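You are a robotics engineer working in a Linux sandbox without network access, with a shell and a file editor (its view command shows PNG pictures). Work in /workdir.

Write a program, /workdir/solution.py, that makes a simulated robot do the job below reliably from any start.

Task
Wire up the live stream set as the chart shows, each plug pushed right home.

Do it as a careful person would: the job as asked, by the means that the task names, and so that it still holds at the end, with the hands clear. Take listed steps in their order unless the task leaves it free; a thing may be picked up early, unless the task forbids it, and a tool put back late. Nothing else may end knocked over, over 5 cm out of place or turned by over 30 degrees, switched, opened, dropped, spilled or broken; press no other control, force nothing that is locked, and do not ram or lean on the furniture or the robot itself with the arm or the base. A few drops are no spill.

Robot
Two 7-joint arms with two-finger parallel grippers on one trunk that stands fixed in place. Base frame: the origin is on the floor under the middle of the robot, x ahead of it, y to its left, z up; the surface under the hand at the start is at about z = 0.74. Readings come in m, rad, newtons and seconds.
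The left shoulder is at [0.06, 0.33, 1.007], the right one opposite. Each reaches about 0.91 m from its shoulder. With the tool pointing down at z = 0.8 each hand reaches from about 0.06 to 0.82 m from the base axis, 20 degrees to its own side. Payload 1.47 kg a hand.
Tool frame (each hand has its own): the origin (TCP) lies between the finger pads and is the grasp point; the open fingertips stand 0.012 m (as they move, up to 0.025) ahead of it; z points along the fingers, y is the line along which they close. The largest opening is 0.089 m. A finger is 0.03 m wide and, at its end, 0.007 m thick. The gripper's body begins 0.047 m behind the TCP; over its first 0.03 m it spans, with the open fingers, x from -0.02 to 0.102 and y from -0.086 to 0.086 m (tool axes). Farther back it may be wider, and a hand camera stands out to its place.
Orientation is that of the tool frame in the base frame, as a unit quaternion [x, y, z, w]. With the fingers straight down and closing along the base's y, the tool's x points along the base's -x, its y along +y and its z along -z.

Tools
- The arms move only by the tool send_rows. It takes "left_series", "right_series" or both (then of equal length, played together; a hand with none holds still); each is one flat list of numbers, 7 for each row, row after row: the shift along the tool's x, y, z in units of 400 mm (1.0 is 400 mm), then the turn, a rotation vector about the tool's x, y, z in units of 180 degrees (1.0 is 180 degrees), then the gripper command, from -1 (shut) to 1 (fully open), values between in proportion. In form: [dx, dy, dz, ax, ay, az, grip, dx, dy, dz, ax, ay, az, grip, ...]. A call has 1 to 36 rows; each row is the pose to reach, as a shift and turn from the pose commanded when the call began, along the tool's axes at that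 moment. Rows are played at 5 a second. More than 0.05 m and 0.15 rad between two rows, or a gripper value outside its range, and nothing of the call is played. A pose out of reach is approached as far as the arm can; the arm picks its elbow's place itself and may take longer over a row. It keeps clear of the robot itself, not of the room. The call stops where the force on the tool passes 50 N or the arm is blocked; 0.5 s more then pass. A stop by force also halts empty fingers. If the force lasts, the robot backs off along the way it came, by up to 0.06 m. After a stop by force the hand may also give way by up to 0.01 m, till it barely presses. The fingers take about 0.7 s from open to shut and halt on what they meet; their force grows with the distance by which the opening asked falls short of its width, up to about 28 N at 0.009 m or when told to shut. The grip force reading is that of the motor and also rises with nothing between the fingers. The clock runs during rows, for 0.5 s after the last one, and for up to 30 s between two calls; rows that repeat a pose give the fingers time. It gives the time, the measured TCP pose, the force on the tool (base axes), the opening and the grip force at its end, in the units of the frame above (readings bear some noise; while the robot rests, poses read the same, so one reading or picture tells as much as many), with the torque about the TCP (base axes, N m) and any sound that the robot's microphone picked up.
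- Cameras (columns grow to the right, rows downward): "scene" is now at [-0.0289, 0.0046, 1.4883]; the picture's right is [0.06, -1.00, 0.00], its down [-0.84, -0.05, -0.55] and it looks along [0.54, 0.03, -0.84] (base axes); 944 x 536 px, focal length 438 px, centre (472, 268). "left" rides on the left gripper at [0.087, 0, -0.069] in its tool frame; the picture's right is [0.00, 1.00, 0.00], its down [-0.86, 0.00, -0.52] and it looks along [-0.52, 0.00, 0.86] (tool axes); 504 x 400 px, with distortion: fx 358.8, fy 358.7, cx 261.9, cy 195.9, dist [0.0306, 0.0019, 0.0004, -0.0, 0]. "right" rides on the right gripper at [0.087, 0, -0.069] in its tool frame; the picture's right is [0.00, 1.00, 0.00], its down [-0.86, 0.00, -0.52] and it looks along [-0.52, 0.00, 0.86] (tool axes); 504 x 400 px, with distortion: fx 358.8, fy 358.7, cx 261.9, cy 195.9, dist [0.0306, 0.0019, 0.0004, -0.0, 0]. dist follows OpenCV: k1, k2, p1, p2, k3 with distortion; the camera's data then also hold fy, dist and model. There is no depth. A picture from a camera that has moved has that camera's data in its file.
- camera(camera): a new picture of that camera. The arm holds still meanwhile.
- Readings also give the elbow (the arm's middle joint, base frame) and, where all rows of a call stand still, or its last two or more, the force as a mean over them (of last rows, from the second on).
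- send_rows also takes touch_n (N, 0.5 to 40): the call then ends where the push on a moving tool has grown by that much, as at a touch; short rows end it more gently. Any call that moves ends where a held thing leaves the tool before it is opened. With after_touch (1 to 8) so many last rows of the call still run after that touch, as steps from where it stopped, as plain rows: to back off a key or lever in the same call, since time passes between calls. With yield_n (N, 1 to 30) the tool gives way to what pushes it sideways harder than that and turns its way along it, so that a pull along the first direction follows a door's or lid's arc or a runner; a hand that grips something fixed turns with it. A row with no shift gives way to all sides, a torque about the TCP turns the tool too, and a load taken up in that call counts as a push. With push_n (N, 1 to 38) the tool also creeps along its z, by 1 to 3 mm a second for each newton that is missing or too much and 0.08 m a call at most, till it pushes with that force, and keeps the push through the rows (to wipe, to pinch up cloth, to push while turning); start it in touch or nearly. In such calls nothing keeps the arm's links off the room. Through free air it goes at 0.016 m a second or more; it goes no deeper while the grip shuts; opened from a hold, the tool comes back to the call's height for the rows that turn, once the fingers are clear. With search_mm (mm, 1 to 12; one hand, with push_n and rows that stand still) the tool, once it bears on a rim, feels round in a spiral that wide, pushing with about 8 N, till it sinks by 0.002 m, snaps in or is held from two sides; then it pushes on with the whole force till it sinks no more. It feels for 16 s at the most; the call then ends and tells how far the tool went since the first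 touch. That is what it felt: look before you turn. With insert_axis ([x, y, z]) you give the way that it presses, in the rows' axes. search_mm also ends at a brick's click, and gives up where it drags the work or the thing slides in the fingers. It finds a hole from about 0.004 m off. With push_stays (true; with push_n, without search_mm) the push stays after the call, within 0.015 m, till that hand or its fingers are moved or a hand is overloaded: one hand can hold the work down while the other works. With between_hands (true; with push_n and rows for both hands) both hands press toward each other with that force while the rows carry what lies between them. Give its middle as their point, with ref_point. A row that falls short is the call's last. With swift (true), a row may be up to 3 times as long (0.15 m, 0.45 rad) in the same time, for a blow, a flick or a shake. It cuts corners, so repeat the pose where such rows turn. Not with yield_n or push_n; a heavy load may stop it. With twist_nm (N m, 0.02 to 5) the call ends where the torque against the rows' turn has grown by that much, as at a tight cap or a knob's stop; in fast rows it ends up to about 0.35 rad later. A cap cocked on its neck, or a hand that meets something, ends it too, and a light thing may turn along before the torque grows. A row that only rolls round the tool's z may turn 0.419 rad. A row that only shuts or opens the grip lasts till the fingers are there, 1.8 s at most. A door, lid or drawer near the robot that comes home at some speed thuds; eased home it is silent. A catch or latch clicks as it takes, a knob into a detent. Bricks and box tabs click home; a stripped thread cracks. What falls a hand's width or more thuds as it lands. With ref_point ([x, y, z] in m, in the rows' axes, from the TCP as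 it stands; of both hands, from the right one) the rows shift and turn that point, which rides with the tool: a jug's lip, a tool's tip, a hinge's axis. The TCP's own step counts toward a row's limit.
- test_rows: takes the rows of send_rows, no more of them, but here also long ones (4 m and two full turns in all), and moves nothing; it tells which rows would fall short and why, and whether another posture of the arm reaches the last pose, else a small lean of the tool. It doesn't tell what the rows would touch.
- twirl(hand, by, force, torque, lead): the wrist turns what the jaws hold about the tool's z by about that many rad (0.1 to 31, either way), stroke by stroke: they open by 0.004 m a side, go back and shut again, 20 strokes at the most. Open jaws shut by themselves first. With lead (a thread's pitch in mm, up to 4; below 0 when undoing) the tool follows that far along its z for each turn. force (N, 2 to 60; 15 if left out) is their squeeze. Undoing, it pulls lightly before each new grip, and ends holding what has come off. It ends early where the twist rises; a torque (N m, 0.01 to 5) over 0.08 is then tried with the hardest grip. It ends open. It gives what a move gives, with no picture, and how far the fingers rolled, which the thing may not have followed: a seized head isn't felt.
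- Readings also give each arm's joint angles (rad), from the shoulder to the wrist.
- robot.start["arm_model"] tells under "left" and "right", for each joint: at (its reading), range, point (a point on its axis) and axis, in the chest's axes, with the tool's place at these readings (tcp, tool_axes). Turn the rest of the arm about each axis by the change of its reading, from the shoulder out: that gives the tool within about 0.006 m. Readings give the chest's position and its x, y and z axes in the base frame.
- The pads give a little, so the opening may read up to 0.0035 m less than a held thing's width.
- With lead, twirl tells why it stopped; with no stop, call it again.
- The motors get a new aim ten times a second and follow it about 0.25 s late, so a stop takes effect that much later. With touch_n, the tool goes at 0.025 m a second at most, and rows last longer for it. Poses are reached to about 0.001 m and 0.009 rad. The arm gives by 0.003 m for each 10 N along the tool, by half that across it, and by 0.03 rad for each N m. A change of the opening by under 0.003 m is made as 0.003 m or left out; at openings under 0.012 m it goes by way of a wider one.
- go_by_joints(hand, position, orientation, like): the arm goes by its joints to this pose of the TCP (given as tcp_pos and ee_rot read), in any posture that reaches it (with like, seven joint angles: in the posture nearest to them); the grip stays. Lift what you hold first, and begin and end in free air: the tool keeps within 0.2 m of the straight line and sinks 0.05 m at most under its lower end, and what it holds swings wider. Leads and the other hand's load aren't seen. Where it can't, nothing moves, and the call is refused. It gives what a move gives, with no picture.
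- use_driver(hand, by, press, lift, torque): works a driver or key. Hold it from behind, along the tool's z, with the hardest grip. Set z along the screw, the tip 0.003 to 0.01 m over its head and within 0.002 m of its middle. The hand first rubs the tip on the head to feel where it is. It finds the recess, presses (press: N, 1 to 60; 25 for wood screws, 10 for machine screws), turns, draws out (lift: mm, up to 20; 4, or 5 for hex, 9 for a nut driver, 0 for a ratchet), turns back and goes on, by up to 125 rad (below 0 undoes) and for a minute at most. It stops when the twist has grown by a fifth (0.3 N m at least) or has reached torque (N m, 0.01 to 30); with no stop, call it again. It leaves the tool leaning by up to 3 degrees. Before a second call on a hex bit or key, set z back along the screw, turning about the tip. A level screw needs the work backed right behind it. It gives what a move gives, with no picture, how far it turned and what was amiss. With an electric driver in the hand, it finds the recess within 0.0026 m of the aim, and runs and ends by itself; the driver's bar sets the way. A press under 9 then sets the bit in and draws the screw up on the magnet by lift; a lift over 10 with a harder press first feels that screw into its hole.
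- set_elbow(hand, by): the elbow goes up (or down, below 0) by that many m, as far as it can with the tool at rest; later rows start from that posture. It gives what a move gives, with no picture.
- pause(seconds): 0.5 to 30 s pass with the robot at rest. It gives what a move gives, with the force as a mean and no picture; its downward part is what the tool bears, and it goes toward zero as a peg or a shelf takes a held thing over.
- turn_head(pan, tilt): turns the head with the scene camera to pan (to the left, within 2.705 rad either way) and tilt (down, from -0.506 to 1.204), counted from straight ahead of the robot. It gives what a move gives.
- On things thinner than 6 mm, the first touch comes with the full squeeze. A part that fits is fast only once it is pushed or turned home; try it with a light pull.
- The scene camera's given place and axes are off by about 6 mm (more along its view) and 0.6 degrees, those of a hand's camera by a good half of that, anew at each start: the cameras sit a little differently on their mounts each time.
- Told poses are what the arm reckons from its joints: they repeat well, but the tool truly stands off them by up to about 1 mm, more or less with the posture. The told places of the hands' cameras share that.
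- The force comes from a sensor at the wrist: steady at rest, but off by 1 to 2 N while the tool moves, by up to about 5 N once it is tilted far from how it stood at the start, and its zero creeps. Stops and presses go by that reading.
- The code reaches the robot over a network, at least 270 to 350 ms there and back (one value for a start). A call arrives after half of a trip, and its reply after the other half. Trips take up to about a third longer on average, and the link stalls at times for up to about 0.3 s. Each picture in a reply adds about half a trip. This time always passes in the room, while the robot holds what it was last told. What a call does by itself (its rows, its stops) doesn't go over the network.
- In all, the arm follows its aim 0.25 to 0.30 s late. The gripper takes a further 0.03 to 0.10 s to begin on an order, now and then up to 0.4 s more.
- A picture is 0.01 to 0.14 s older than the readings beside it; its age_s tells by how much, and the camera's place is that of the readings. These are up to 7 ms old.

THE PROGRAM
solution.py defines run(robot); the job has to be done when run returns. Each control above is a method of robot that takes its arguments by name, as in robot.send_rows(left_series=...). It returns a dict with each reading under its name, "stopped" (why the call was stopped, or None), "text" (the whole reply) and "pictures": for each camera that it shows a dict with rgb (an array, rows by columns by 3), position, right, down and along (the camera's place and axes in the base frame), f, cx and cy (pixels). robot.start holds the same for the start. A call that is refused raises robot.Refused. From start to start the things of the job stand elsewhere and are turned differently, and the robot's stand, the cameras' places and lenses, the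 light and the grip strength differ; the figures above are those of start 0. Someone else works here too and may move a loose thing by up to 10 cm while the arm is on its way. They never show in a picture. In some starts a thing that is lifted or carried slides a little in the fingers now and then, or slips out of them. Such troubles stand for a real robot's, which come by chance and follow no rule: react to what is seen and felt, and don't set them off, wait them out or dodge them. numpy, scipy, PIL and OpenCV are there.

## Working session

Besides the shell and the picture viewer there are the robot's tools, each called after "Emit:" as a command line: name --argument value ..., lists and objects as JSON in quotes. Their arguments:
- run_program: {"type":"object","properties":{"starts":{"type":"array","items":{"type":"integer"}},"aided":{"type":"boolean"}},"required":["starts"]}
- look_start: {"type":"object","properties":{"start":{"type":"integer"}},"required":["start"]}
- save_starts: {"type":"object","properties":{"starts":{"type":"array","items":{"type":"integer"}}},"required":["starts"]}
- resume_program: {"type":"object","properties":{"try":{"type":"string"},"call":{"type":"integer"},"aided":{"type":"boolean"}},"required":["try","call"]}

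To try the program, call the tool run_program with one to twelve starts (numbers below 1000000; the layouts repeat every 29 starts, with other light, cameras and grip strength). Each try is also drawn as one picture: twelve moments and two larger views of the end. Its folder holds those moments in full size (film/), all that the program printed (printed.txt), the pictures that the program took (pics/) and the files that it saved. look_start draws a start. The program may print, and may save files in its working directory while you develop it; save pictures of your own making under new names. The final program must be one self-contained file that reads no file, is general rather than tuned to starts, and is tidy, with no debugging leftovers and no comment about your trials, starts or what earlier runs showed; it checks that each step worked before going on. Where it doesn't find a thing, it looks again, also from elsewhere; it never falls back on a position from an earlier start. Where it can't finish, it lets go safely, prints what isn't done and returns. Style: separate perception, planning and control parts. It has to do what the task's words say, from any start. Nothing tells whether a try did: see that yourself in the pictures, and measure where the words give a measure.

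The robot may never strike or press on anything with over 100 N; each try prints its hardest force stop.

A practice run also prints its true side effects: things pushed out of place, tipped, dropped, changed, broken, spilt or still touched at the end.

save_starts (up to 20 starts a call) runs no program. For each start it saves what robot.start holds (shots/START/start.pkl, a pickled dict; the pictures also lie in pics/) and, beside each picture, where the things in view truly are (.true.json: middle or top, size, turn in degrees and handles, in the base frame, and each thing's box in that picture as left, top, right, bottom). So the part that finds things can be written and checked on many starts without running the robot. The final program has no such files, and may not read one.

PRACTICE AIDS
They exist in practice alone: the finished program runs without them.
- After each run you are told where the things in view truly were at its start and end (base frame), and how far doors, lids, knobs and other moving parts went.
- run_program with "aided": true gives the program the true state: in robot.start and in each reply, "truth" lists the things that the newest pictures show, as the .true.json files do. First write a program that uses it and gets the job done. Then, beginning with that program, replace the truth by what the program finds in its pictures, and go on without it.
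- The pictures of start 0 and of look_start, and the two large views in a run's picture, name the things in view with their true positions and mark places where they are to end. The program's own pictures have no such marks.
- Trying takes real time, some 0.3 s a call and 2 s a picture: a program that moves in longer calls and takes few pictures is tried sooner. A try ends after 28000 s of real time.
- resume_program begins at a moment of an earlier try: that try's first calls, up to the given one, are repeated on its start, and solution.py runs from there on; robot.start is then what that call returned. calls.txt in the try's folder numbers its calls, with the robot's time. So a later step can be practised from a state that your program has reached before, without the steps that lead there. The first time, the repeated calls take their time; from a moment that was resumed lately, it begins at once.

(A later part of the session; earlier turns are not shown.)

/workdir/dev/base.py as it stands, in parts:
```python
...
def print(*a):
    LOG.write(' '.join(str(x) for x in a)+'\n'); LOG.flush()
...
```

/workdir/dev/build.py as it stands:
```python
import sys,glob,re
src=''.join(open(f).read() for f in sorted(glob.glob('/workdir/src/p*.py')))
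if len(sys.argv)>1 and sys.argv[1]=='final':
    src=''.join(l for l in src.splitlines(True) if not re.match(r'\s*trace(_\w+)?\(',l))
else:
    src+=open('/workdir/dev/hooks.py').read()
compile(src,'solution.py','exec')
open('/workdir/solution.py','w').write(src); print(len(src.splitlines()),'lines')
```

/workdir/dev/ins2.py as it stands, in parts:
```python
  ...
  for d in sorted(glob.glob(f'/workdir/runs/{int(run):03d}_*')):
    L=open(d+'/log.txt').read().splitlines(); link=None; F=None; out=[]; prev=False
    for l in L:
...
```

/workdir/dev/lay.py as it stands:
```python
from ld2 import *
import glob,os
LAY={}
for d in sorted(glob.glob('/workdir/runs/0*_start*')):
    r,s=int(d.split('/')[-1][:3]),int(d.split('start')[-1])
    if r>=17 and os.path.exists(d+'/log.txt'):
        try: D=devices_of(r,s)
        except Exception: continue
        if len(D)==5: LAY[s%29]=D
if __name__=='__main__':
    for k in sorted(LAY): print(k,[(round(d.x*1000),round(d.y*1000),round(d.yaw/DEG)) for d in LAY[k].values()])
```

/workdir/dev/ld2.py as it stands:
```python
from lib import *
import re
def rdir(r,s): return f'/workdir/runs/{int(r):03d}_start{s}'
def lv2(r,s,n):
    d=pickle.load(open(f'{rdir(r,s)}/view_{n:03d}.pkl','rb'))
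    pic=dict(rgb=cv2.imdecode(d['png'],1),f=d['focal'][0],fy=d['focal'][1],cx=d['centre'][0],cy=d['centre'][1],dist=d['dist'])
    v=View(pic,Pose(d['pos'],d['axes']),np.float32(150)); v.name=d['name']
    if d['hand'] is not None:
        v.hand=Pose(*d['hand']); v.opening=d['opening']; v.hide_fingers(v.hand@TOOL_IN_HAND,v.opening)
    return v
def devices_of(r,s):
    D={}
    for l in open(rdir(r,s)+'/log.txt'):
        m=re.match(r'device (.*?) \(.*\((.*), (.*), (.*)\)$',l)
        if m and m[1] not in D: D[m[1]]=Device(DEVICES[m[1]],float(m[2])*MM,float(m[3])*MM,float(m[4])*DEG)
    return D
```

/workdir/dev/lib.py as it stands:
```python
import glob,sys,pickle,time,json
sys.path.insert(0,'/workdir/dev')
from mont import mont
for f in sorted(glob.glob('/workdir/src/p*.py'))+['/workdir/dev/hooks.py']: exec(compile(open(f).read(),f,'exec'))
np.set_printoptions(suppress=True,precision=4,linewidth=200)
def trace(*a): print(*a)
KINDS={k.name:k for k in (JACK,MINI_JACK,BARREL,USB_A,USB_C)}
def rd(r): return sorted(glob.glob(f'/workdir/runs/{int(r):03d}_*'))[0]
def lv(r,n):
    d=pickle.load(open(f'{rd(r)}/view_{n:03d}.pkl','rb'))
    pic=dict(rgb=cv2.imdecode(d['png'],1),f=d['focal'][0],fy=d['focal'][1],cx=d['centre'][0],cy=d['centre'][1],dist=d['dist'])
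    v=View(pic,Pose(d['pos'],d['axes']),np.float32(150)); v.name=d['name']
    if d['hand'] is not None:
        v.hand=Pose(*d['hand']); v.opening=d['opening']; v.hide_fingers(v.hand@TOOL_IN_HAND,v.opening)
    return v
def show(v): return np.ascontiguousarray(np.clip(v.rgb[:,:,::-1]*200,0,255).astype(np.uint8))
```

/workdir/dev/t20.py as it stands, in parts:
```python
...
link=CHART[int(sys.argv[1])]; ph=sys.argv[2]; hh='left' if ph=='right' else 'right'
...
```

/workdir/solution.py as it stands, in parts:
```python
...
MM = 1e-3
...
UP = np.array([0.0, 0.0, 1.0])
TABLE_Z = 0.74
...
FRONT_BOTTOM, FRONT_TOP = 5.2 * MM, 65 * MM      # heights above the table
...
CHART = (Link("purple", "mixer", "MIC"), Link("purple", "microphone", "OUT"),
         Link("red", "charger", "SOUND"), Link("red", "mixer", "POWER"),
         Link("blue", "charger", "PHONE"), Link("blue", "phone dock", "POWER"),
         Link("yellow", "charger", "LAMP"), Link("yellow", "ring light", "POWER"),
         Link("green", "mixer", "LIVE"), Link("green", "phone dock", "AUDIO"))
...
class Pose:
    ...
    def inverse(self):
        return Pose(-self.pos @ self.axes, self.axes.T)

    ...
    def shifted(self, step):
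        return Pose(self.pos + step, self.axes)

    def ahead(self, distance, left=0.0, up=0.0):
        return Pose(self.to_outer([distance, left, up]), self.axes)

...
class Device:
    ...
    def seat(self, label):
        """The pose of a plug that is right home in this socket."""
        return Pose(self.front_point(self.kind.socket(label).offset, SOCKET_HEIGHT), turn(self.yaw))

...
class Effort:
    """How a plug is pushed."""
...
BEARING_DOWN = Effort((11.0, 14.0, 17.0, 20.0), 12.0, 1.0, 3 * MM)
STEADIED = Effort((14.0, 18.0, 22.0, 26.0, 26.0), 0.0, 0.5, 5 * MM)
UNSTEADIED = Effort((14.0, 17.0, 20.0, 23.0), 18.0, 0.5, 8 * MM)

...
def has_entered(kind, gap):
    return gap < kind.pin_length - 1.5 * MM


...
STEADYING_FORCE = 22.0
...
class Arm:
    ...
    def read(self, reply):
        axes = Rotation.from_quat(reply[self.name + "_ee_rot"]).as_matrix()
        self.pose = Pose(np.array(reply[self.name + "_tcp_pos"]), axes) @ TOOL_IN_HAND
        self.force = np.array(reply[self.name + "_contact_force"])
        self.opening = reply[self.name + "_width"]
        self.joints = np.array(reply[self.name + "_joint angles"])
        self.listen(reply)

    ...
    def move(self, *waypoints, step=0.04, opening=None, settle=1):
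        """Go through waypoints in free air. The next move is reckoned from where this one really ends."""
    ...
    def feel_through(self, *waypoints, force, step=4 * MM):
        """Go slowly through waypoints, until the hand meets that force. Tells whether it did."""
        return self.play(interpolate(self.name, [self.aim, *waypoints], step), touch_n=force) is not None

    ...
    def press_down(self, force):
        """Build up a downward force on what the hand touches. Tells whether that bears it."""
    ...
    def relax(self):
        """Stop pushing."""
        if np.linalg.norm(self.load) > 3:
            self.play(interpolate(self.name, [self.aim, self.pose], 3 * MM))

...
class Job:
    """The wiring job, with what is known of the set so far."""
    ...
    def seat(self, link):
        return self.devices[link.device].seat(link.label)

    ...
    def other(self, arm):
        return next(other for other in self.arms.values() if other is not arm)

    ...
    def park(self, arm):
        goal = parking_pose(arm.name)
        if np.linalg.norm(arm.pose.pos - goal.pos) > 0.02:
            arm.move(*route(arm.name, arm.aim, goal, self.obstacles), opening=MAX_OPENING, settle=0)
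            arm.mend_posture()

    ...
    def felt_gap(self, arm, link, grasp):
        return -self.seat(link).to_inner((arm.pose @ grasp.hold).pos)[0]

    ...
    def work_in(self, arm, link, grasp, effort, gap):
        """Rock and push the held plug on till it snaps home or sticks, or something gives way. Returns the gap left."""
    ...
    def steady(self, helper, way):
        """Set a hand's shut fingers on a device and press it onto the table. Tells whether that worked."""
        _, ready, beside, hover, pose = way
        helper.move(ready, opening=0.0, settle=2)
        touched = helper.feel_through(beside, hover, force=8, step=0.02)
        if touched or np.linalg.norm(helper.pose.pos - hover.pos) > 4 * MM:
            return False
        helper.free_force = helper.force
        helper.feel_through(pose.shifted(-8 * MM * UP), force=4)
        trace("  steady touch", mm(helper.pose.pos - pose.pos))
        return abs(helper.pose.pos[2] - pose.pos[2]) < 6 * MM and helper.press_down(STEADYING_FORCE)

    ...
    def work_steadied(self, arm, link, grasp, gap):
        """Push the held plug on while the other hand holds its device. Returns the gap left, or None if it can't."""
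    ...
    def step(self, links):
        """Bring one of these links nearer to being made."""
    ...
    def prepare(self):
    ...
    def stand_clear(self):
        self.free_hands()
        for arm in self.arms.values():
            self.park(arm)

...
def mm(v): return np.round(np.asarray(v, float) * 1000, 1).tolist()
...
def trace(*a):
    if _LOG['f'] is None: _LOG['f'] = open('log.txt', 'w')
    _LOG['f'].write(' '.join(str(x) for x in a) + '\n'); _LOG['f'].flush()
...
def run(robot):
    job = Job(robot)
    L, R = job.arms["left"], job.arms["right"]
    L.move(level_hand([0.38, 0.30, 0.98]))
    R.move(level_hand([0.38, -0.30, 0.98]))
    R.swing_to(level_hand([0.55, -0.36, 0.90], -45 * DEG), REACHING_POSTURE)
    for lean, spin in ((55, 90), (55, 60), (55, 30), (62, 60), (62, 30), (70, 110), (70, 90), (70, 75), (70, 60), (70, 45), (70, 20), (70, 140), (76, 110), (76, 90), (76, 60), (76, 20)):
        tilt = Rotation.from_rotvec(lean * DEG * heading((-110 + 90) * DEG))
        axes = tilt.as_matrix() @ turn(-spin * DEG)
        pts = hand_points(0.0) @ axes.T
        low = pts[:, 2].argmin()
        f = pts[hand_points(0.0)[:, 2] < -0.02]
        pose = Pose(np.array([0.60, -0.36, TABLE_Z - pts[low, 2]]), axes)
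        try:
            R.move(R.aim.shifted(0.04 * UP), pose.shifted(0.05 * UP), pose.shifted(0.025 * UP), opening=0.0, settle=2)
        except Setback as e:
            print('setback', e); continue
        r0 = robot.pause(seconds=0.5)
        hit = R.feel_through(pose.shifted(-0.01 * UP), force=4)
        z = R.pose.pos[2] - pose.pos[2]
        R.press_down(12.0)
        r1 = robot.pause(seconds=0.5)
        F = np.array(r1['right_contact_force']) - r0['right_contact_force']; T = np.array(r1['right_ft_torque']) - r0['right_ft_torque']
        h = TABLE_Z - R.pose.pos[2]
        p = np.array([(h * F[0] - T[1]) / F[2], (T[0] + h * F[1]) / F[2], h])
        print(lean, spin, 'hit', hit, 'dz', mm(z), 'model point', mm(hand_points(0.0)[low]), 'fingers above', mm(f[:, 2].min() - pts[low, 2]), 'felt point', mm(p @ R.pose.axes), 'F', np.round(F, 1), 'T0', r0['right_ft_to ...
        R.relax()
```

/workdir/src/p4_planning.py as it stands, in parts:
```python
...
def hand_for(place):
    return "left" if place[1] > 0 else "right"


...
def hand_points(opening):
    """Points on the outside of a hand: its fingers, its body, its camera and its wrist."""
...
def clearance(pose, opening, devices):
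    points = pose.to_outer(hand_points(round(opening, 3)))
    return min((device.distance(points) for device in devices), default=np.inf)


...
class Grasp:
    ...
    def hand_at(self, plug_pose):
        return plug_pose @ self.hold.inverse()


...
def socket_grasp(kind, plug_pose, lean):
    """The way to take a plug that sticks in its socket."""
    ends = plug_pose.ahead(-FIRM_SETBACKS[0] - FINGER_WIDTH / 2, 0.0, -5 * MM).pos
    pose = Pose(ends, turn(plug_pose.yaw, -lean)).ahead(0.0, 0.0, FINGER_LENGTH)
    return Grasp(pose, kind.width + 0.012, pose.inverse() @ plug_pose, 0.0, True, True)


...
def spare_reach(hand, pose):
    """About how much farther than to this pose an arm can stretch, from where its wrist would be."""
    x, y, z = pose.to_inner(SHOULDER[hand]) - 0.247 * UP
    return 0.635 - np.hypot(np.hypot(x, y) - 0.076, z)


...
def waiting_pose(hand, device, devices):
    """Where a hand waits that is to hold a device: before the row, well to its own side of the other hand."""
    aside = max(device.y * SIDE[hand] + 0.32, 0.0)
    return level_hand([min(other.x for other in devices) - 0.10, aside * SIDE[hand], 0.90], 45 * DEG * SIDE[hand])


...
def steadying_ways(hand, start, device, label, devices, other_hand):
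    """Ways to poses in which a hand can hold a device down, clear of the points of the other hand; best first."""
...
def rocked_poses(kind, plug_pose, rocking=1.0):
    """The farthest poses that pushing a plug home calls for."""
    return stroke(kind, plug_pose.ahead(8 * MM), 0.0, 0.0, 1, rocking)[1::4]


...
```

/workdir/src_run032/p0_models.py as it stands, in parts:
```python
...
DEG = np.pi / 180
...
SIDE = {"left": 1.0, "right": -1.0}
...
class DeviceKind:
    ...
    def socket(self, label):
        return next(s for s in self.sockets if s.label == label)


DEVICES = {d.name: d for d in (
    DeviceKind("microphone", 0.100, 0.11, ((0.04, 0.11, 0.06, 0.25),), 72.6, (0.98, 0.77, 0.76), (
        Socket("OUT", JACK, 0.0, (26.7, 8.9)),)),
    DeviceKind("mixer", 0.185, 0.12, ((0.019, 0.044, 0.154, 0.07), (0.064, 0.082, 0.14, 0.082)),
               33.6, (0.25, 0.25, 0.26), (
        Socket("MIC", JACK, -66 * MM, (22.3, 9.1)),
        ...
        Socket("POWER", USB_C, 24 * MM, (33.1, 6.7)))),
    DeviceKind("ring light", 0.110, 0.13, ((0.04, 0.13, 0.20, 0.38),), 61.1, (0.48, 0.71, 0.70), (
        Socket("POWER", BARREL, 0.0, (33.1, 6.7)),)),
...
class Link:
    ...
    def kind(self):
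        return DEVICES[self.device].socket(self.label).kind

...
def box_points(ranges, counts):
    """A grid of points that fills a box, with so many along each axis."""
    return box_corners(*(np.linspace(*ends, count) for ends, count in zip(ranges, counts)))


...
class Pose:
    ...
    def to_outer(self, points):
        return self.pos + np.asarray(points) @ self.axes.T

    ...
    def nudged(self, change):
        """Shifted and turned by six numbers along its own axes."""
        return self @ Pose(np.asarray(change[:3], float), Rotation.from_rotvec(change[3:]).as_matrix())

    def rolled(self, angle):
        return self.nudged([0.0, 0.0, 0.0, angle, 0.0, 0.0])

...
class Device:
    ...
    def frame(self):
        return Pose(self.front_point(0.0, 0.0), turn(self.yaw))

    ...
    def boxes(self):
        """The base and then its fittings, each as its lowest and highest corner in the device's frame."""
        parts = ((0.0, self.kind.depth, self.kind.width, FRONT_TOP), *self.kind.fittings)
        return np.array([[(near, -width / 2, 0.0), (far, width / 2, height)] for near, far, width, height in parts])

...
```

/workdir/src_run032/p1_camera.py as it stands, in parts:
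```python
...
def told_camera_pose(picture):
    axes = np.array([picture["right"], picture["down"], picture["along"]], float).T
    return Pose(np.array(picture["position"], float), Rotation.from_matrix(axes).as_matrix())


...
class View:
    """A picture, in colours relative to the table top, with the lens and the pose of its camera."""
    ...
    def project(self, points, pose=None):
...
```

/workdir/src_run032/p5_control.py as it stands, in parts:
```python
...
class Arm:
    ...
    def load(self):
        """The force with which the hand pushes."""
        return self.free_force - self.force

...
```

```bash
cd /workdir; cat > dev/x9.py <<'E'


def _steady(self, helper, way):
    _, ready, beside, hover, pose = way
    helper.move(ready, opening=0.0, settle=2)
    touched = helper.feel_through(beside, hover, force=8, step=0.02)
    if touched or np.linalg.norm(helper.pose.pos - hover.pos) > 4 * MM:
        trace("  FELT none: touched on the way", touched)
        return False
    helper.free_force = helper.force
    r0 = self.robot.pause(seconds=0.5); n = helper.name
    helper.feel_through(pose.shifted(-8 * MM * UP), force=4)
    trace("  steady touch", mm(helper.pose.pos - pose.pos))
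    ok = abs(helper.pose.pos[2] - pose.pos[2]) < 6 * MM and helper.press_down(STEADYING_FORCE)
    r1 = self.robot.pause(seconds=0.5)
    F = np.array(r1[n + '_contact_force']) - r0[n + '_contact_force']; T = np.array(r1[n + '_ft_torque']) - r0[n + '_ft_torque']
    h = TABLE_Z + FRONT_TOP - helper.pose.pos[2]
    p = np.array([(h * F[0] - T[1]) / F[2], (T[0] + h * F[1]) / F[2], h])
    trace("  FELT", ok, mm(p @ helper.pose.axes), np.round(F, 1).tolist())
    return ok
Job.steady = _steady
def _work_home(self, arm, link, grasp):
    gap = self.work_in(arm, link, grasp, Effort((6.0,), 0.0, 1.0, -1 * MM), self.felt_gap(arm, link, grasp))
    if link in self.felt_home or not has_entered(link.kind, gap):
        return gap
    arm.relax()
    grasp = replace(grasp, hold=arm.pose.inverse() @ self.seat(link).ahead(-gap))
    left = self.work_steadied(arm, link, grasp, gap)
    self.park(self.other(arm))
    if left is None:
        trace("  UNSTEADIED")
        return self.work_in(arm, link, grasp, BEARING_DOWN, gap)
    return left
Job.work_home = _work_home
def run(robot):
    job = Job(robot)
    job.prepare()
    links = [CHART[3], CHART[8], CHART[5], CHART[9]]
    for _ in range(8):
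        todo = [link for link in links if link not in job.gaps]
        if todo:
            job.step(todo)
    job.stand_clear()
    print([str(l) for l in links if l not in job.felt_home])
E
python3 dev/build.py; cat dev/x9.py >> solution.py
```

```text
2144 lines
```

Emit:
run_program --starts '[150,138,142,43,7,18]' --aided true

```text
start 150: the program ran to its end; ended at 504 s after 227 calls; force stops 0; side effects: none; picture: runs/035_start150/film.png
truly, at the start (base frame, m): purple lead middle [0.505, 0.294, 0.743]; purple plug middle [0.627, 0.357, 0.747], turned -85.0 degrees; purple plug middle [0.638, 0.249, 0.747], turned -86.0 degrees; red lead middle [0.488, 0.242, 0.743]; red plug middle [0.607, 0.291, 0.745], turned -92.0 degrees; red plug middle [0.6, 0.183, 0.745], turned -93.0 degrees; green lead middle [0.491, 0.055, 0.743]; green plug middle [0.621, 0.037, 0.746], turned -122.0 degrees; green plug middle [0.563, -0.054, 0.746], turned -122.0 degrees; blue lead middle [0.496, -0.205, 0.743]; blue plug middle [0.609, -0.145, 0.745], turned -87.0 degrees; blue plug middle [0.615, -0.253, 0.745], turned -87.0 degrees; yellow lead middle [0.384, -0.161, 0.74]; yellow plug middle [0.516, -0.136, 0.746], turned -102.0 degrees; yellow plug middle [0.478, -0.244, 0.747], turned -103.0 degrees; mixer middle [0.768, 0.19, 0.779], turned -80.0 degrees
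truly, at the end (base frame, m): purple lead middle [0.505, 0.294, 0.743]; purple plug middle [0.627, 0.357, 0.747], turned -85.0 degrees; purple plug middle [0.638, 0.249, 0.747], turned -86.0 degrees; red lead middle [0.57, 0.111, 0.75]; red plug middle [0.696, 0.156, 0.774], turned -81.0 degrees; red plug middle [0.612, 0.172, 0.745], turned -15.0 degrees; green lead middle [0.595, -0.027, 0.756]; green plug middle [0.708, 0.113, 0.774], turned -80.0 degrees; green plug middle [0.676, -0.169, 0.774], turned -89.0 degrees; blue lead middle [0.53, -0.203, 0.75]; blue plug middle [0.609, -0.145, 0.745], turned -87.0 degrees; blue plug middle [0.673, -0.217, 0.774], turned -88.0 degrees; yellow lead middle [0.391, -0.163, 0.741]; yellow plug middle [0.516, -0.136, 0.746], turned -102.0 degrees; yellow plug middle [0.493, -0.241, 0.747], turned -103.0 degrees
[]

start 138: the program ran to its end; ended at 498 s after 224 calls; force stops 0; side effects: none; picture: runs/035_start138/film.png
truly, at the start (base frame, m): purple lead middle [0.529, 0.284, 0.743]; purple plug middle [0.651, 0.349, 0.747], turned -85.0 degrees; purple plug middle [0.66, 0.241, 0.747], turned -85.0 degrees; red lead middle [0.531, 0.104, 0.743]; red plug middle [0.658, 0.121, 0.745], turned -107.0 degrees; red plug middle [0.626, 0.018, 0.745], turned -107.0 degrees; green lead middle [0.448, -0.096, 0.743]; green plug middle [0.535, 0.002, 0.746], turned -66.0 degrees; green plug middle [0.579, -0.096, 0.746], turned -66.0 degrees; blue lead middle [0.483, -0.219, 0.743]; blue plug middle [0.588, -0.145, 0.745], turned -80.0 degrees; blue plug middle [0.607, -0.252, 0.745], turned -80.0 degrees; yellow lead middle [0.436, -0.388, 0.743]; yellow plug middle [0.516, -0.287,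 0.746], turned -63.0 degrees; yellow plug middle [0.565, -0.383, 0.746], turned -63.0 degrees
truly, at the end (base frame, m): purple lead middle [0.529, 0.284, 0.743]; purple plug middle [0.651, 0.349, 0.747], turned -85.0 degrees; purple plug middle [0.66, 0.241, 0.747], turned -85.0 degrees; red lead middle [0.558, 0.1, 0.75]; red plug middle [0.705, 0.11, 0.774], turned -90.0 degrees; red plug middle [0.626, 0.018, 0.745], turned -107.0 degrees; green lead middle [0.582, -0.061, 0.756]; green plug middle [0.708, 0.066, 0.774], turned -90.0 degrees; green plug middle [0.645, -0.21, 0.774], turned -92.0 degrees; blue lead middle [0.502, -0.224, 0.75]; blue plug middle [0.588, -0.145, 0.745], turned -80.0 degrees; blue plug middle [0.641, -0.258, 0.774], turned -90.0 degrees; yellow lead middle [0.436, -0.388, 0.743]; yellow plug middle [0.516, -0.287, 0.746], turned -63.0 degrees; yellow plug middle [0.565, -0.383, 0.746], turned -63.0 degrees
[]

start 142: the program ran to its end; ended at 645 s after 275 calls; force stops 0; side effects: none; picture: runs/035_start142/film.png
truly, at the start (base frame, m): purple lead middle [0.513, 0.267, 0.743]; purple plug middle [0.611, 0.364, 0.747], turned -69.0 degrees; purple plug middle [0.651, 0.263, 0.747], turned -69.0 degrees; red lead middle [0.476, 0.197, 0.743]; red plug middle [0.561, 0.293, 0.745], turned -66.0 degrees; red plug middle [0.604, 0.193, 0.745], turned -66.0 degrees; green lead middle [0.372, 0.122, 0.738]; green plug middle [0.491, 0.181, 0.746], turned -88.0 degrees; green plug middle [0.491, 0.074, 0.746], turned -86.0 degrees; blue lead middle [0.453, -0.113, 0.743]; blue plug middle [0.552, -0.031, 0.745], turned -76.0 degrees; blue plug middle [0.58, -0.136, 0.745], turned -76.0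 degrees; yellow lead middle [0.529, -0.345, 0.743]; yellow plug middle [0.646, -0.291, 0.746], turned -90.0 degrees; yellow plug middle [0.646, -0.399, 0.746], turned -90.0 degrees; ring light middle [0.755, -0.345, 0.929], turned -90.0 degrees
truly, at the end (base frame, m): purple lead middle [0.513, 0.267, 0.743]; purple plug middle [0.611, 0.364, 0.747], turned -69.0 degrees; purple plug middle [0.651, 0.263, 0.747], turned -69.0 degrees; red lead middle [0.606, 0.123, 0.756]; red plug middle [0.708, 0.162, 0.766], turned 99.0 degrees; red plug middle [0.685, 0.034, 0.774], turned -91.0 degrees; green lead middle [0.612, -0.017, 0.76]; green plug middle [0.72, 0.119, 0.774], turned -83.0 degrees; green plug middle [0.704, -0.15, 0.774], turned -85.0 degrees; blue lead middle [0.545, -0.176, 0.749]; blue plug middle [0.558, -0.034, 0.745], turned -39.0 degrees; blue plug middle [0.707, -0.197, 0.773], turned -85.0 degrees; yellow lead middle [0.529, -0.345, 0.743]; yellow plug middle [0.646, -0.291, 0.746], turned -90.0 degrees; yellow plug middle [0.646, -0.399, 0.746], turned -90.0 degrees
['red lead to mixer POWER', 'green lead to phone dock AUDIO']

start 43: the program ran to its end; ended at 379 s after 174 calls; force stops 0; side effects: none; picture: runs/035_start43/film.png
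truly, at the start (base frame, m): purple lead middle [0.443, 0.246, 0.744]; purple plug middle [0.576, 0.306, 0.747], turned -87.0 degrees; purple plug middle [0.563, 0.2, 0.748], turned -82.0 degrees; red lead middle [0.461, 0.139, 0.743]; red plug middle [0.587, 0.15, 0.745], turned -109.0 degrees; red plug middle [0.552, 0.048, 0.745], turned -113.0 degrees; green lead middle [0.468, -0.045, 0.744]; green plug middle [0.605, -0.006, 0.746], turned -97.0 degrees; green plug middle [0.559, -0.148, 0.746], turned -116.0 degrees; blue lead middle [0.549, -0.155, 0.743]; blue plug middle [0.659, -0.096, 0.745], turned -94.0 degrees; blue plug middle [0.669, -0.207, 0.745], turned -88.0 degrees; yellow lead middle [0.461, -0.398, 0.743]; yellow plug middle [0.562, -0.318, 0.746], turned -77.0 degrees; yellow plug middle [0.587, -0.423, 0.746], turned -77.0 degrees; mixer middle [0.755, 0.133, 0.779], turned -91.0 degrees
truly, at the end (base frame, m): purple lead middle [0.485, 0.227, 0.744]; purple plug middle [0.577, 0.307, 0.748], turned -84.0 degrees; purple plug middle [0.636, 0.214, 0.748], turned -77.0 degrees; red lead middle [0.52, 0.131, 0.75]; red plug middle [0.679, 0.112, 0.774], turned -92.0 degrees; red plug middle [0.552, 0.048, 0.745], turned -113.0 degrees; green lead middle [0.602, -0.072, 0.756]; green plug middle [0.683, 0.068, 0.774], turned -90.0 degrees; green plug middle [0.717, -0.204, 0.774], turned -93.0 degrees; blue lead middle [0.575, -0.19, 0.749]; blue plug middle [0.661, -0.096, 0.745], turned -80.0 degrees; blue plug middle [0.711, -0.252, 0.773], turned -93.0 degrees; yellow lead middle [0.461, -0.398, 0.743]; yellow plug middle [0.562, -0.318, 0.746], turned -77.0 degrees; yellow plug middle [0.587, -0.423, 0.746], turned -77.0 degrees
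[]

start 7: the program ran to its end; ended at 525 s after 225 calls; force stops 0; side effects: none; picture: runs/035_start7/film.png
truly, at the start (base frame, m): purple lead middle [0.429, 0.357, 0.743]; purple plug middle [0.561, 0.398, 0.747], turned -96.0 degrees; purple plug middle [0.55, 0.291, 0.747], turned -96.0 degrees; red lead middle [0.504, 0.134, 0.743]; red plug middle [0.626, 0.169, 0.745], turned -97.0 degrees; red plug middle [0.61, 0.062, 0.745], turned -95.0 degrees; green lead middle [0.444, 0.138, 0.744]; green plug middle [0.545, 0.218, 0.746], turned -78.0 degrees; green plug middle [0.574, 0.119, 0.746], turned -75.0 degrees; blue lead middle [0.494, -0.161, 0.742]; blue plug middle [0.575, -0.082, 0.745], turned -60.0 degrees; blue plug middle [0.63, -0.175, 0.745], turned -60.0 degrees; yellow lead middle [0.44, -0.263, 0.743]; yellow plug middle [0.559, -0.214, 0.746], turned -92.0 degrees; yellow plug middle [0.554, -0.322, 0.746], turned -92.0 degrees
truly, at the end (base frame, m): purple lead middle [0.429, 0.357, 0.743]; purple plug middle [0.561, 0.398, 0.747], turned -96.0 degrees; purple plug middle [0.55, 0.291, 0.747], turned -96.0 degrees; red lead middle [0.535, 0.162, 0.75]; red plug middle [0.662, 0.22, 0.773], turned -93.0 degrees; red plug middle [0.632, 0.066, 0.746], turned -104.0 degrees; green lead middle [0.587, 0.036, 0.756]; green plug middle [0.663, 0.177, 0.774], turned -94.0 degrees; green plug middle [0.7, -0.104, 0.774], turned -99.0 degrees; blue lead middle [0.529, -0.148, 0.75]; blue plug middle [0.576, -0.082, 0.745], turned -60.0 degrees; blue plug middle [0.69, -0.152, 0.774], turned -96.0 degrees; yellow lead middle [0.44, -0.263, 0.743]; yellow plug middle [0.559, -0.214, 0.746], turned -92.0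 degrees; yellow plug middle [0.554, -0.322, 0.746], turned -92.0 degrees
[]

start 18: the program ran to its end; ended at 461 s after 206 calls; force stops 0; side effects: none; picture: runs/035_start18/film.png
truly, at the start (base frame, m): purple lead middle [0.412, 0.312, 0.744]; purple plug middle [0.541, 0.365, 0.747], turned -90.0 degrees; purple plug middle [0.537, 0.257, 0.747], turned -90.0 degrees; red lead middle [0.461, 0.272, 0.743]; red plug middle [0.581, 0.316, 0.745], turned -94.0 degrees; red plug middle [0.572, 0.208, 0.745], turned -94.0 degrees; green lead middle [0.444, 0.082, 0.743]; green plug middle [0.564, 0.135, 0.746], turned -91.0 degrees; green plug middle [0.563, 0.027, 0.746], turned -91.0 degrees; blue lead middle [0.43, -0.059, 0.743]; blue plug middle [0.551, -0.017, 0.745], turned -96.0 degrees; blue plug middle [0.54, -0.124, 0.745], turned -96.0 degrees; yellow lead middle [0.352, -0.218, 0.742]; yellow plug middle [0.466, -0.159, 0.746], turned -87.0 degrees; yellow plug middle [0.471, -0.266, 0.746], turned -87.0 degrees; microphone middle [0.701, 0.355, 0.863], turned -72.0 degrees
truly, at the end (base frame, m): purple lead middle [0.414, 0.307, 0.744]; purple plug middle [0.541, 0.365, 0.747], turned -90.0 degrees; purple plug middle [0.54, 0.255, 0.748], turned -85.0 degrees; red lead middle [0.491, 0.209, 0.752]; red plug middle [0.622, 0.159, 0.774], turned -92.0 degrees; red plug middle [0.563, 0.205, 0.745], turned -77.0 degrees; green lead middle [0.519, -0.016, 0.755]; green plug middle [0.624, 0.115, 0.774], turned -92.0 degrees; green plug middle [0.613, -0.15, 0.773], turned -85.0 degrees; blue lead middle [0.482, -0.148, 0.752]; blue plug middle [0.555, -0.023, 0.745], turned -50.0 degrees; blue plug middle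 [0.617, -0.197, 0.773], turned -86.0 degrees; yellow lead middle [0.352, -0.218, 0.742]; yellow plug middle [0.466, -0.159, 0.747], turned -87.0 degrees; yellow plug middle [0.471, -0.266, 0.746], turned -87.0 degrees; ring light middle [0.698, -0.348, 0.929], turned -90.0 degrees
['green lead to phone dock AUDIO']
```

```bash
cd /workdir; python3 dev/ins2.py '.' 35 | sed 's/\[[^]]*\] |/|/' | cut -c1-300; grep -H -E "^  hold|steady touch|FELT|SETBACK|UNST" runs/035_*/log.txt | sed 's/runs\/035_start//; s/\/log.txt//; s/lead to //' | cut -c1-170
```

```text
 138 green mixer LIVE          | 4.0(2,-1,-3;0.4) H 1.8(13,1,5;-0.5) -0.8(10,-0,-2;-0.6)*
 138 green phone dock AUDIO    | 4.0(3,2,-0;0.7) H 4.4(10,0,4;0.3) -0.6(10,0,0;0.2)*
 138 red mixer POWER           | 3.1(5,-0,1;-0.6) H 0.9(10,2,3;-0.4) -0.6(15,0,2;-0.3)*
 138 blue phone dock POWER     | 2.2(6,-2,3;0.6) H -1.4(8,-0,2;0.8)*
 142 blue phone dock POWER     | 2.9(8,-1,2;0.3) H 2.0(18,-2,8;0.2) 1.7(13,0,3;0.3) 0.5(15,0,2;1.6) -1.3(16,-1,2;2.7) -3.6(13,-0,-0;3.3)*
 142 green mixer LIVE          | 1.5(6,0,0;0.0) H -0.1(11,-1,0;-0.1)*
 142 green phone dock AUDIO    | 3.8(4,-0,1;4.0) U 1.8(9,0,6;5.8) 1.8(10,1,6;7.2)
 142 red mixer POWER           | 2.7(6,0,2;0.4) H 0.7(15,4,5;0.3) 1.0(12,-0,2;0.5)*
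 142 red mixer POWER           | 4.6(5,-1,-2;2.2)
 150 green mixer LIVE          | 4.3(6,-1,-2;0.4) H 4.0(11,1,2;-0.7) 0.8(14,-1,0;-0.3) -1.2(14,0,-3;-0.4)*
 150 green phone dock AUDIO    | 4.1(4,1,-1;1.0) H 2.6(11,-1,4;0.3) 0.5(13,1,-1;0.2)*
 150 red mixer POWER           | 3.9(7,-0,1;0.7) H 3.0(14,3,4;0.4) 2.3(13,-0,3;0.5) 0.3(14,1,1;0.7)*
 150 blue phone dock POWER     | 2.0(7,-1,2;0.7) H -0.8(12,-0,3;1.0)*
  18 blue phone dock POWER     | 4.2(7,0,1;0.5) H 2.6(14,-2,7;0.6) 2.6(16,0,5;0.5) -0.7(14,0,2;0.6)*
  18 green mixer LIVE          | 4.3(5,-2,1;0.2) H 3.4(13,4,6;-0.4) 3.1(12,-1,0;-0.5) -1.0(13,0,-3;-0.9)*
  18 green phone dock AUDIO    | 3.4(3,2,-4;2.9) U 2.2(5,3,-0;6.1)
  18 red mixer POWER           | 3.2(4,1,-0;-0.6) H 0.2(8,2,2;-0.2)*
  43 green mixer LIVE          | -1.3(4,0,-1;0.0)*
  43 red mixer POWER           | 3.6(6,-0,1;0.2) H 2.5(12,2,4;-0.2) -0.1(13,0,3;0.2)*
  43 blue phone dock POWER     | 2.9(2,1,-2;0.3) H -1.2(8,-1,3;0.7)*
  43 green phone dock AUDIO    | 6.8(-1,1,-4;0.8) U -0.7(6,-1,5;0.8)*
   7 blue phone dock POWER     | 3.9(4,0,-0;-0.2) H 2.3(12,-2,4;0.2) -0.8(11,1,1;0.0)*
   7 green phone dock AUDIO    | 3.4(3,3,-2;1.7) H 1.4(9,1,1;1.0) -0.9(13,0,-1;1.0)*
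   7 red mixer POWER           | 4.3(8,-1,1;0.6) H 3.7(16,2,7;0.6) 3.3(16,0,4;0.4) 2.4(16,-1,3;1.0) 0.4(15,-1,1;0.5)*
   7 green mixer LIVE          | 0.4(5,-0,1;0.5) H -0.8(12,-0,1;0.7)*
138:  hold green mixer LIVE right roll -0.45 spot [55.0, -82.5] z [-0.38 -0.66  0.64] cam [-0.91  0.15 -0.38] room 15.3
138:  steady touch [0.6, 0.3, -1.8]
138:  FELT True [-14.6, -9.5, -20.9] [-2.0, -0.2, 22.0]
138:  hold green phone dock AUDIO left roll 0.45 spot [32.5, 45.0] z [-0.16  0.89  0.42] cam [-0.35 -0.45  0.82] room 21.5
138:  steady touch [1.3, 0.3, -1.5]
138:  FELT True [15.8, 6.4, -22.8] [-1.4, 1.3, 23.3]
138:  hold red mixer POWER right roll -0.0 spot [55.0, -82.5] z [-0.38 -0.66  0.64] cam [-0.92  0.34 -0.2 ] room 21.6
138:  steady touch [-0.1, 0.3, -1.8]
138:  FELT True [-16.3, -5.9, -23.8] [-2.7, -1.3, 22.9]
138:  hold blue phone dock POWER left roll 0.0 spot [28.2, 41.9] z [-0.55  0.65  0.53] cam [-0.81 -0.56 -0.15] room 27.5
138:  steady touch [0.0, -0.3, -0.9]
138:  FELT True [-15.5, 5.9, -24.9] [-2.4, 2.2, 22.2]
142:  hold blue phone dock POWER left roll 0.0 spot [36.6, 47.6] z [-0.45  0.78  0.42] cam [ 0.43 -0.22  0.88] room 26.5
142:  steady touch [0.4, -0.6, -0.8]
142:  FELT True [15.2, -5.9, -22.8] [-2.8, 1.2, 22.8]
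142:  hold green mixer LIVE right roll -0.45 spot [32.5, -82.5] z [-0.49 -0.59  0.64] cam [-0.87  0.37 -0.32] room 5.9
142:  steady touch [-0.5, 1.3, -1.7]
142:  FELT True [-13.7, -6.4, -24.7] [-2.1, -0.7, 23.3]
142:  UNSTEADIED
142:SETBACK ['red mixer POWER'] the plug has slid in the fingers
142:  hold red charger SOUND right roll -0.0 spot [55.0, -41.7] z [-0.49 -0.59  0.64] cam [-0.85  0.18 -0.49] room 30.0
142:  steady touch [0.1, 0.9, -1.4]
142:  FELT True [-15.1, -6.9, -24.2] [-3.6, -1.1, 22.8]
142:SETBACK ['red mixer POWER'] the plug had to be laid out first
150:  hold green mixer LIVE right roll -0.45 spot [32.5, -82.5] z [-0.38 -0.66  0.64] cam [-0.92  0.34 -0.2 ] room 11.3
150:  steady touch [-0.4, 0.6, -0.8]
150:  FELT True [-14.9, -7.8, -23.6] [-2.4, -1.2, 23.0]
150:  hold green phone dock AUDIO left roll 0.25 spot [32.5, 45.0] z [-0.16  0.89  0.42] cam [-0.58 -0.43  0.69] room 11.7
150:  steady touch [-0.3, -0.1, -1.5]
150:  FELT True [15.3, 6.5, -23.9] [-1.9, 1.1, 22.5]
150:  hold red mixer POWER right roll -0.0 spot [32.5, -82.5] z [-0.38 -0.66  0.64] cam [-0.92  0.34 -0.2 ] room 17.2
150:  steady touch [0.5, 0.8, -0.8]
150:  FELT True [-17.9, -8.6, -21.7] [-2.1, -0.5, 22.3]
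150:  hold blue phone dock POWER left roll 0.0 spot [46.6, 52.6] z [-0.38  0.66  0.64] cam [-0.87 -0.5  -0.  ] room 22.8
150:  steady touch [0.1, -0.6, -0.7]
150:  FELT True [1.2, 13.2, -17.1] [-1.8, 1.1, 22.6]
18:  hold blue phone dock POWER left roll 0.0 spot [27.8, 42.6] z [-0.49  0.59  0.64] cam [-0.83 -0.55 -0.13] room 25.9
18:  steady touch [0.7, -0.7, -0.3]
18:  FELT True [-13.7, 8.8, -22.2] [-1.7, 1.8, 23.2]
18:  hold green mixer LIVE right roll -0.45 spot [95.5, -80.7] z [-0.45 -0.78  0.42] cam [-0.02  0.48  0.88] room 31.6
18:  steady touch [1.0, 0.1, -0.4]
18:  FELT True [13.1, -5.3, -28.3] [-2.1, -1.7, 22.7]
18:  UNSTEADIED
18:  hold red mixer POWER right roll -0.0 spot [55.0, -82.5] z [-0.38 -0.66  0.64] cam [-0.92  0.34 -0.2 ] room 25.7
18:  steady touch [0.4, 0.6, -1.9]
18:  FELT True [-14.4, -8.1, -22.0] [-3.6, -2.6, 23.2]
43:  hold red mixer POWER right roll -0.0 spot [50.1, -82.1] z [-0.16 -0.89  0.42] cam [-0.1   0.44  0.89] room 31.7
43:  steady touch [0.6, -0.0, -0.0]
43:  FELT True [15.5, -7.7, -23.9] [-3.9, -2.0, 22.7]
43:  hold blue phone dock POWER left roll 0.0 spot [17.5, 52.6] z [-0.55  0.65  0.53] cam [-0.73 -0.68  0.07] room 9.4
43:  steady touch [1.0, 0.0, 1.3]
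43:  FELT True [3.1, 15.4, -15.0] [-3.7, 1.1, 22.6]
43:  UNSTEADIED
7:  hold blue phone dock POWER left roll 0.0 spot [32.5, 45.0] z [-0.38  0.66  0.64] cam [-0.92 -0.34 -0.2 ] room 24.9
7:  steady touch [1.3, 0.8, -1.3]
7:  FELT True [-17.5, 6.8, -23.2] [-3.6, 1.6, 22.4]
7:  hold green phone dock AUDIO left roll 0.45 spot [32.5, 45.0] z [-0.38  0.66  0.64] cam [-0.92 -0.34 -0.2 ] room 16.2
7:  steady touch [0.3, 0.1, -1.6]
7:  FELT True [-13.2, 5.7, -25.5] [-1.7, 0.5, 22.6]
7:  hold red mixer POWER right roll -0.0 spot [55.0, -82.5] z [-0.38 -0.66  0.64] cam [-0.92  0.34 -0.2 ] room 28.8
7:  steady touch [0.3, -0.1, -1.2]
7:  FELT True [-13.7, -8.2, -22.7] [-3.3, -1.0, 22.5]
7:  hold green mixer LIVE right roll -0.45 spot [55.0, -82.5] z [-0.31 -0.85  0.42] cam [-0.79  0.48  0.38] room 25.5
7:  steady touch [0.6, -0.2, -1.4]
7:  FELT True [14.1, -6.8, -24.2] [-3.0, -1.8, 23.1]
```

```bash
cd /workdir; for s in 142 18 43; do echo == $s; grep -B66 "UNSTEADIED" runs/035_start$s/log.txt | grep "test\|swung" | cut -c1-230 | tail -48; done
```

```text
== 142
      test right [702.2, -148.3, 794.1] [3.5, -0.0, -11.2] every row is in reach
      swung left [589.1, 146.2, 899.8] [0.5, 0.9, -0.2] [ 0.103  0.372  0.262  1.768 -0.106  1.016 -1.955]
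== 18
      swung left [298.2, 498.8, 979.8] [-0.5, 0.4, 0.1] [-0.052 -0.724 -0.459  2.559 -0.316  1.264 -2.313]
      test right [610.2, -149.4, 794.1] [6.0, 0.0, -11.2] every row is in reach
      swung left [525.9, 143.4, 899.1] [0.3, -2.1, -0.9] [-0.175  0.213  0.585  2.023 -0.145  0.946 -1.871]
== 43
      test right [716.6, -200.0, 797.4] [-2.6, 0.0, -11.2] every row is in reach
      swung left [595.3, 91.4, 899.8] [0.2, 0.9, -0.2] [ 0.271  0.452  0.18   1.642 -0.093  1.054 -1.876]
```

```bash
cd /workdir; cat > dev/ov2.py <<'E'
import sys,json; sys.path.insert(0,'/workdir/dev')
from ld2 import *
d=json.load(open('/workdir/runs/033_start150/pics/421_scene.json')); im=Image.open('/workdir/runs/033_start150/pics/421_scene.png'); d['rgb']=np.array(im.convert('RGB'))
v=View(d,told_camera_pose(d).nudged(np.r_[np.array([-1.4,4.5,-3.9])*MM,np.array([-0.7,-0.4,0.2])*DEG]),1.0)
S=8; x0,y0=560,150
big=im.crop((x0,y0,x0+170,y0+165)).resize((170*S,165*S),Image.LANCZOS); dr=ImageDraw.Draw(big)
def dots(p,c):
    for u,w in v.project(p): 
        u=(u-x0)*S; w=(w-y0)*S; dr.ellipse((u-2,w-2,u+2,w+2),fill=c)
D=devices_of(32,150); r=D['ring light']; k=D['phone dock']
dots(r.frame.to_outer(box_points(list(zip(*r.boxes[0])),(14,2,2))),'red')
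dots(k.frame.to_outer(box_points(list(zip(*k.boxes[0])),(13,2,2))),'red')
dots(k.frame.to_outer(box_points(list(zip(*k.boxes[1])),(2,2,22))),'blue')
a=np.linspace(0,2*np.pi,90)
for dep,c in ((0.095,'blue'),):
    dots(r.frame.to_outer(np.c_[dep+0*a,0.09*np.cos(a),0.288+0.09*np.sin(a)]),c)
    dots(r.frame.to_outer(np.linspace((dep,0,0.065),(dep,0,0.2),20)),c)
big.save('/workdir/v/a.png')
E
cd dev; python3 ov2.py; python3 - <<'E'
import json,glob
seen=set()
for f in glob.glob('/workdir/shots/*/pics/*.true.json'):
    for t in json.load(open(f))['things']:
        if 'plug' not in t['name'] and 'lead' not in t['name']:
            k=(t['name'],tuple(t.get('size',())),tuple(t.get('foot_top_z',())))
            if k not in seen: seen.add(k); print(k)
E
```

```text
('mixer', (0.185, 0.12, 0.079), (0.74, 0.819))
('microphone', (0.1, 0.11, 0.246), (0.74, 0.986))
('phone dock', (0.11, 0.12, 0.207), (0.74, 0.947))
('ring light', (0.194, 0.13, 0.378), (0.74, 1.118))
```

View /workdir/v/a.png

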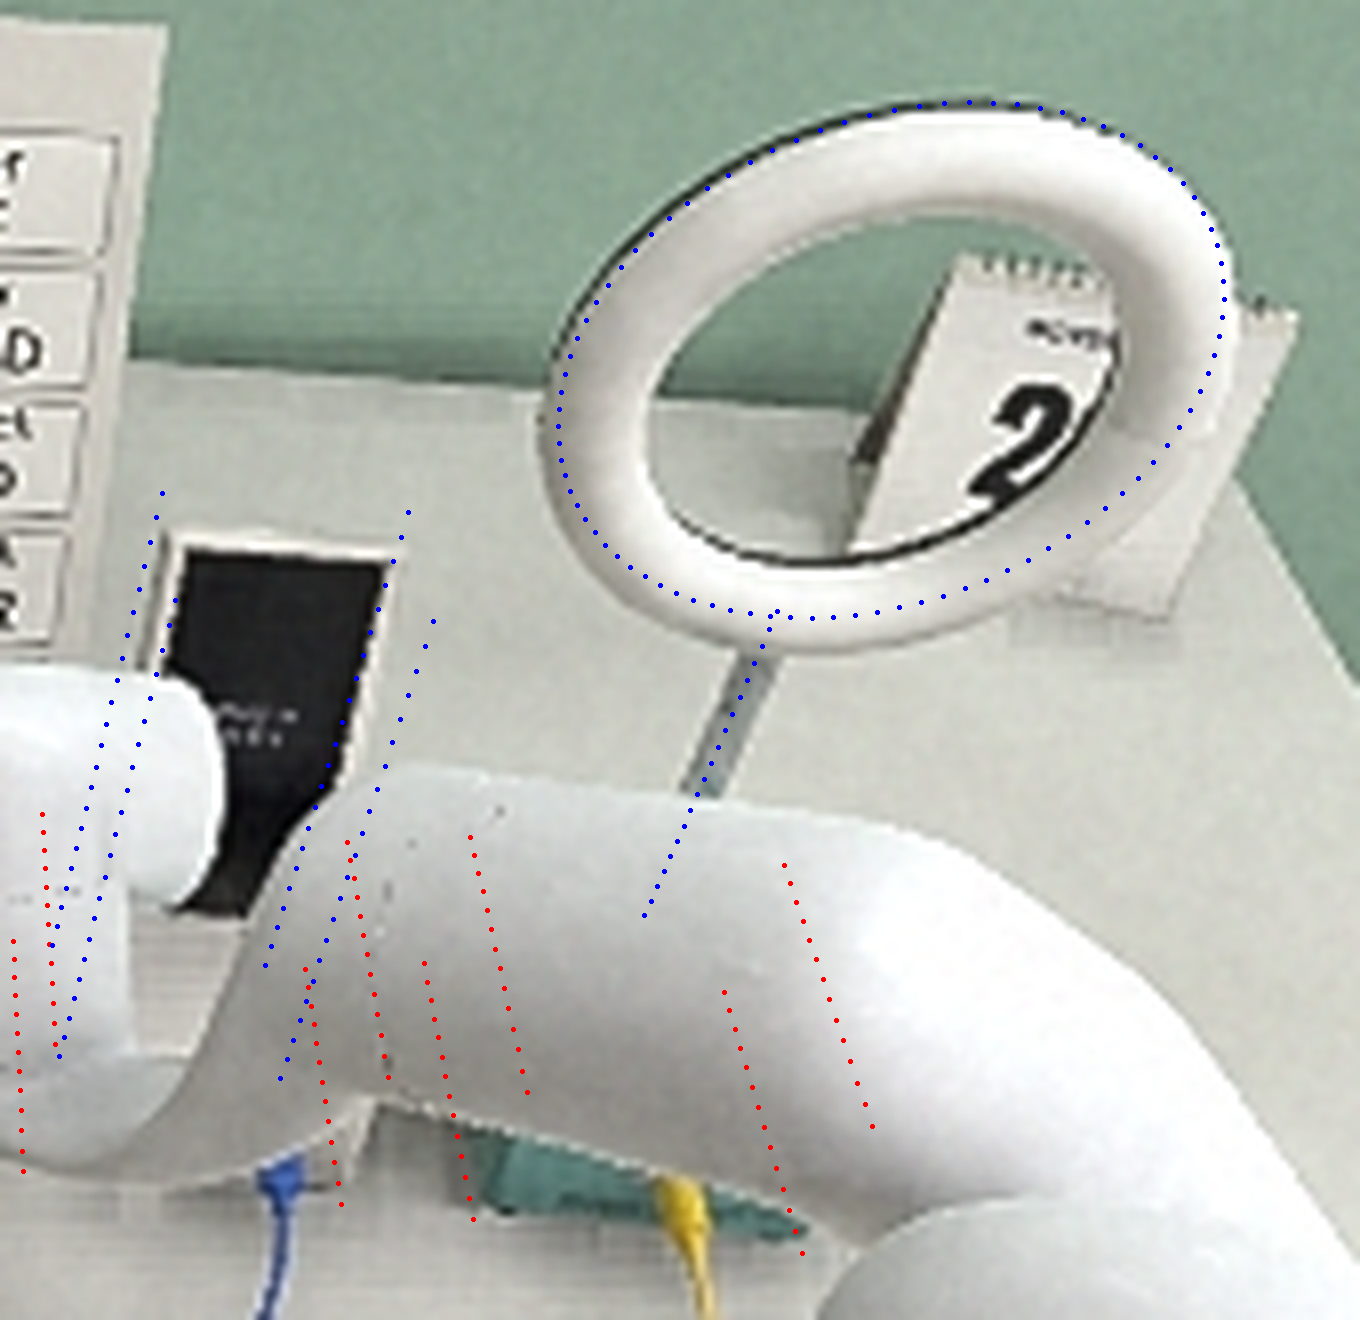

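```bash
cd /workdir; sed -i 's/((0.04, 0.13, 0.20, 0.38),)/((0.068, 0.13, 0.20, 0.38),)/' src/p0_models.py; cat > dev/t43.py <<'E'
from lay import *
from itertools import islice
def first_hand(link,D):
    outward = 0.0 if link.kind.is_round else -2 * DEVICES[link.device].socket(link.label).offset
    return hand_for(D[link.device].seat(link.label).ahead(0.0, outward).pos)
lean=float(sys.argv[1])*DEG
for link in CHART:
    out=[]
    for s,D in sorted(LAY.items()):
        d=D[link.device]; seat=d.seat(link.label); ph=first_hand(link,D); hh='left' if ph=='right' else 'right'
        g=socket_grasp(link.kind,seat,lean); res='---'
        for roll in np.array((0.45,0.25,0.0) if link.kind.is_round else (0.0,))*SIDE[hh]:
            home=seat.rolled(roll)
            poses=[g.hand_at(p) for p in (home.ahead(-0.003),*rocked_poses(link.kind,home,0.5))]
            room=min(clearance(p,link.kind.width,[o for o in D.values() if o is not d]) for p in poses)
            if roll!=0 and room<5*MM: continue
            taken=np.vstack([p.to_outer(hand_points(link.kind.width)) for p in poses])
            st=waiting_pose(hh,d,list(D.values()))
            P=[w[-1] for w in islice(steadying_ways(hh,st,d,link.label,list(D.values()),taken),1)]
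            if P:
                res='%d/%d/%d'%(abs(roll)*10,round(1000*KDTree(taken).query(P[0].to_outer(hand_points(0.0)))[0].min()),round(1000*spare_reach(hh,P[0]))); break
        out.append(f'{s}:{res}')
    print(link,' '.join(out),flush=True)
E
cd dev; (python3 t43.py 0 > /tmp/o1.txt &  python3 t43.py 15 > /tmp/o2.txt; wait); cat /tmp/o1.txt; echo; cat /tmp/o2.txt
```

```text
Still running in the background as job /tmp/bash_jobs.1000/9eed9fa954e4 (pid 5445).
```

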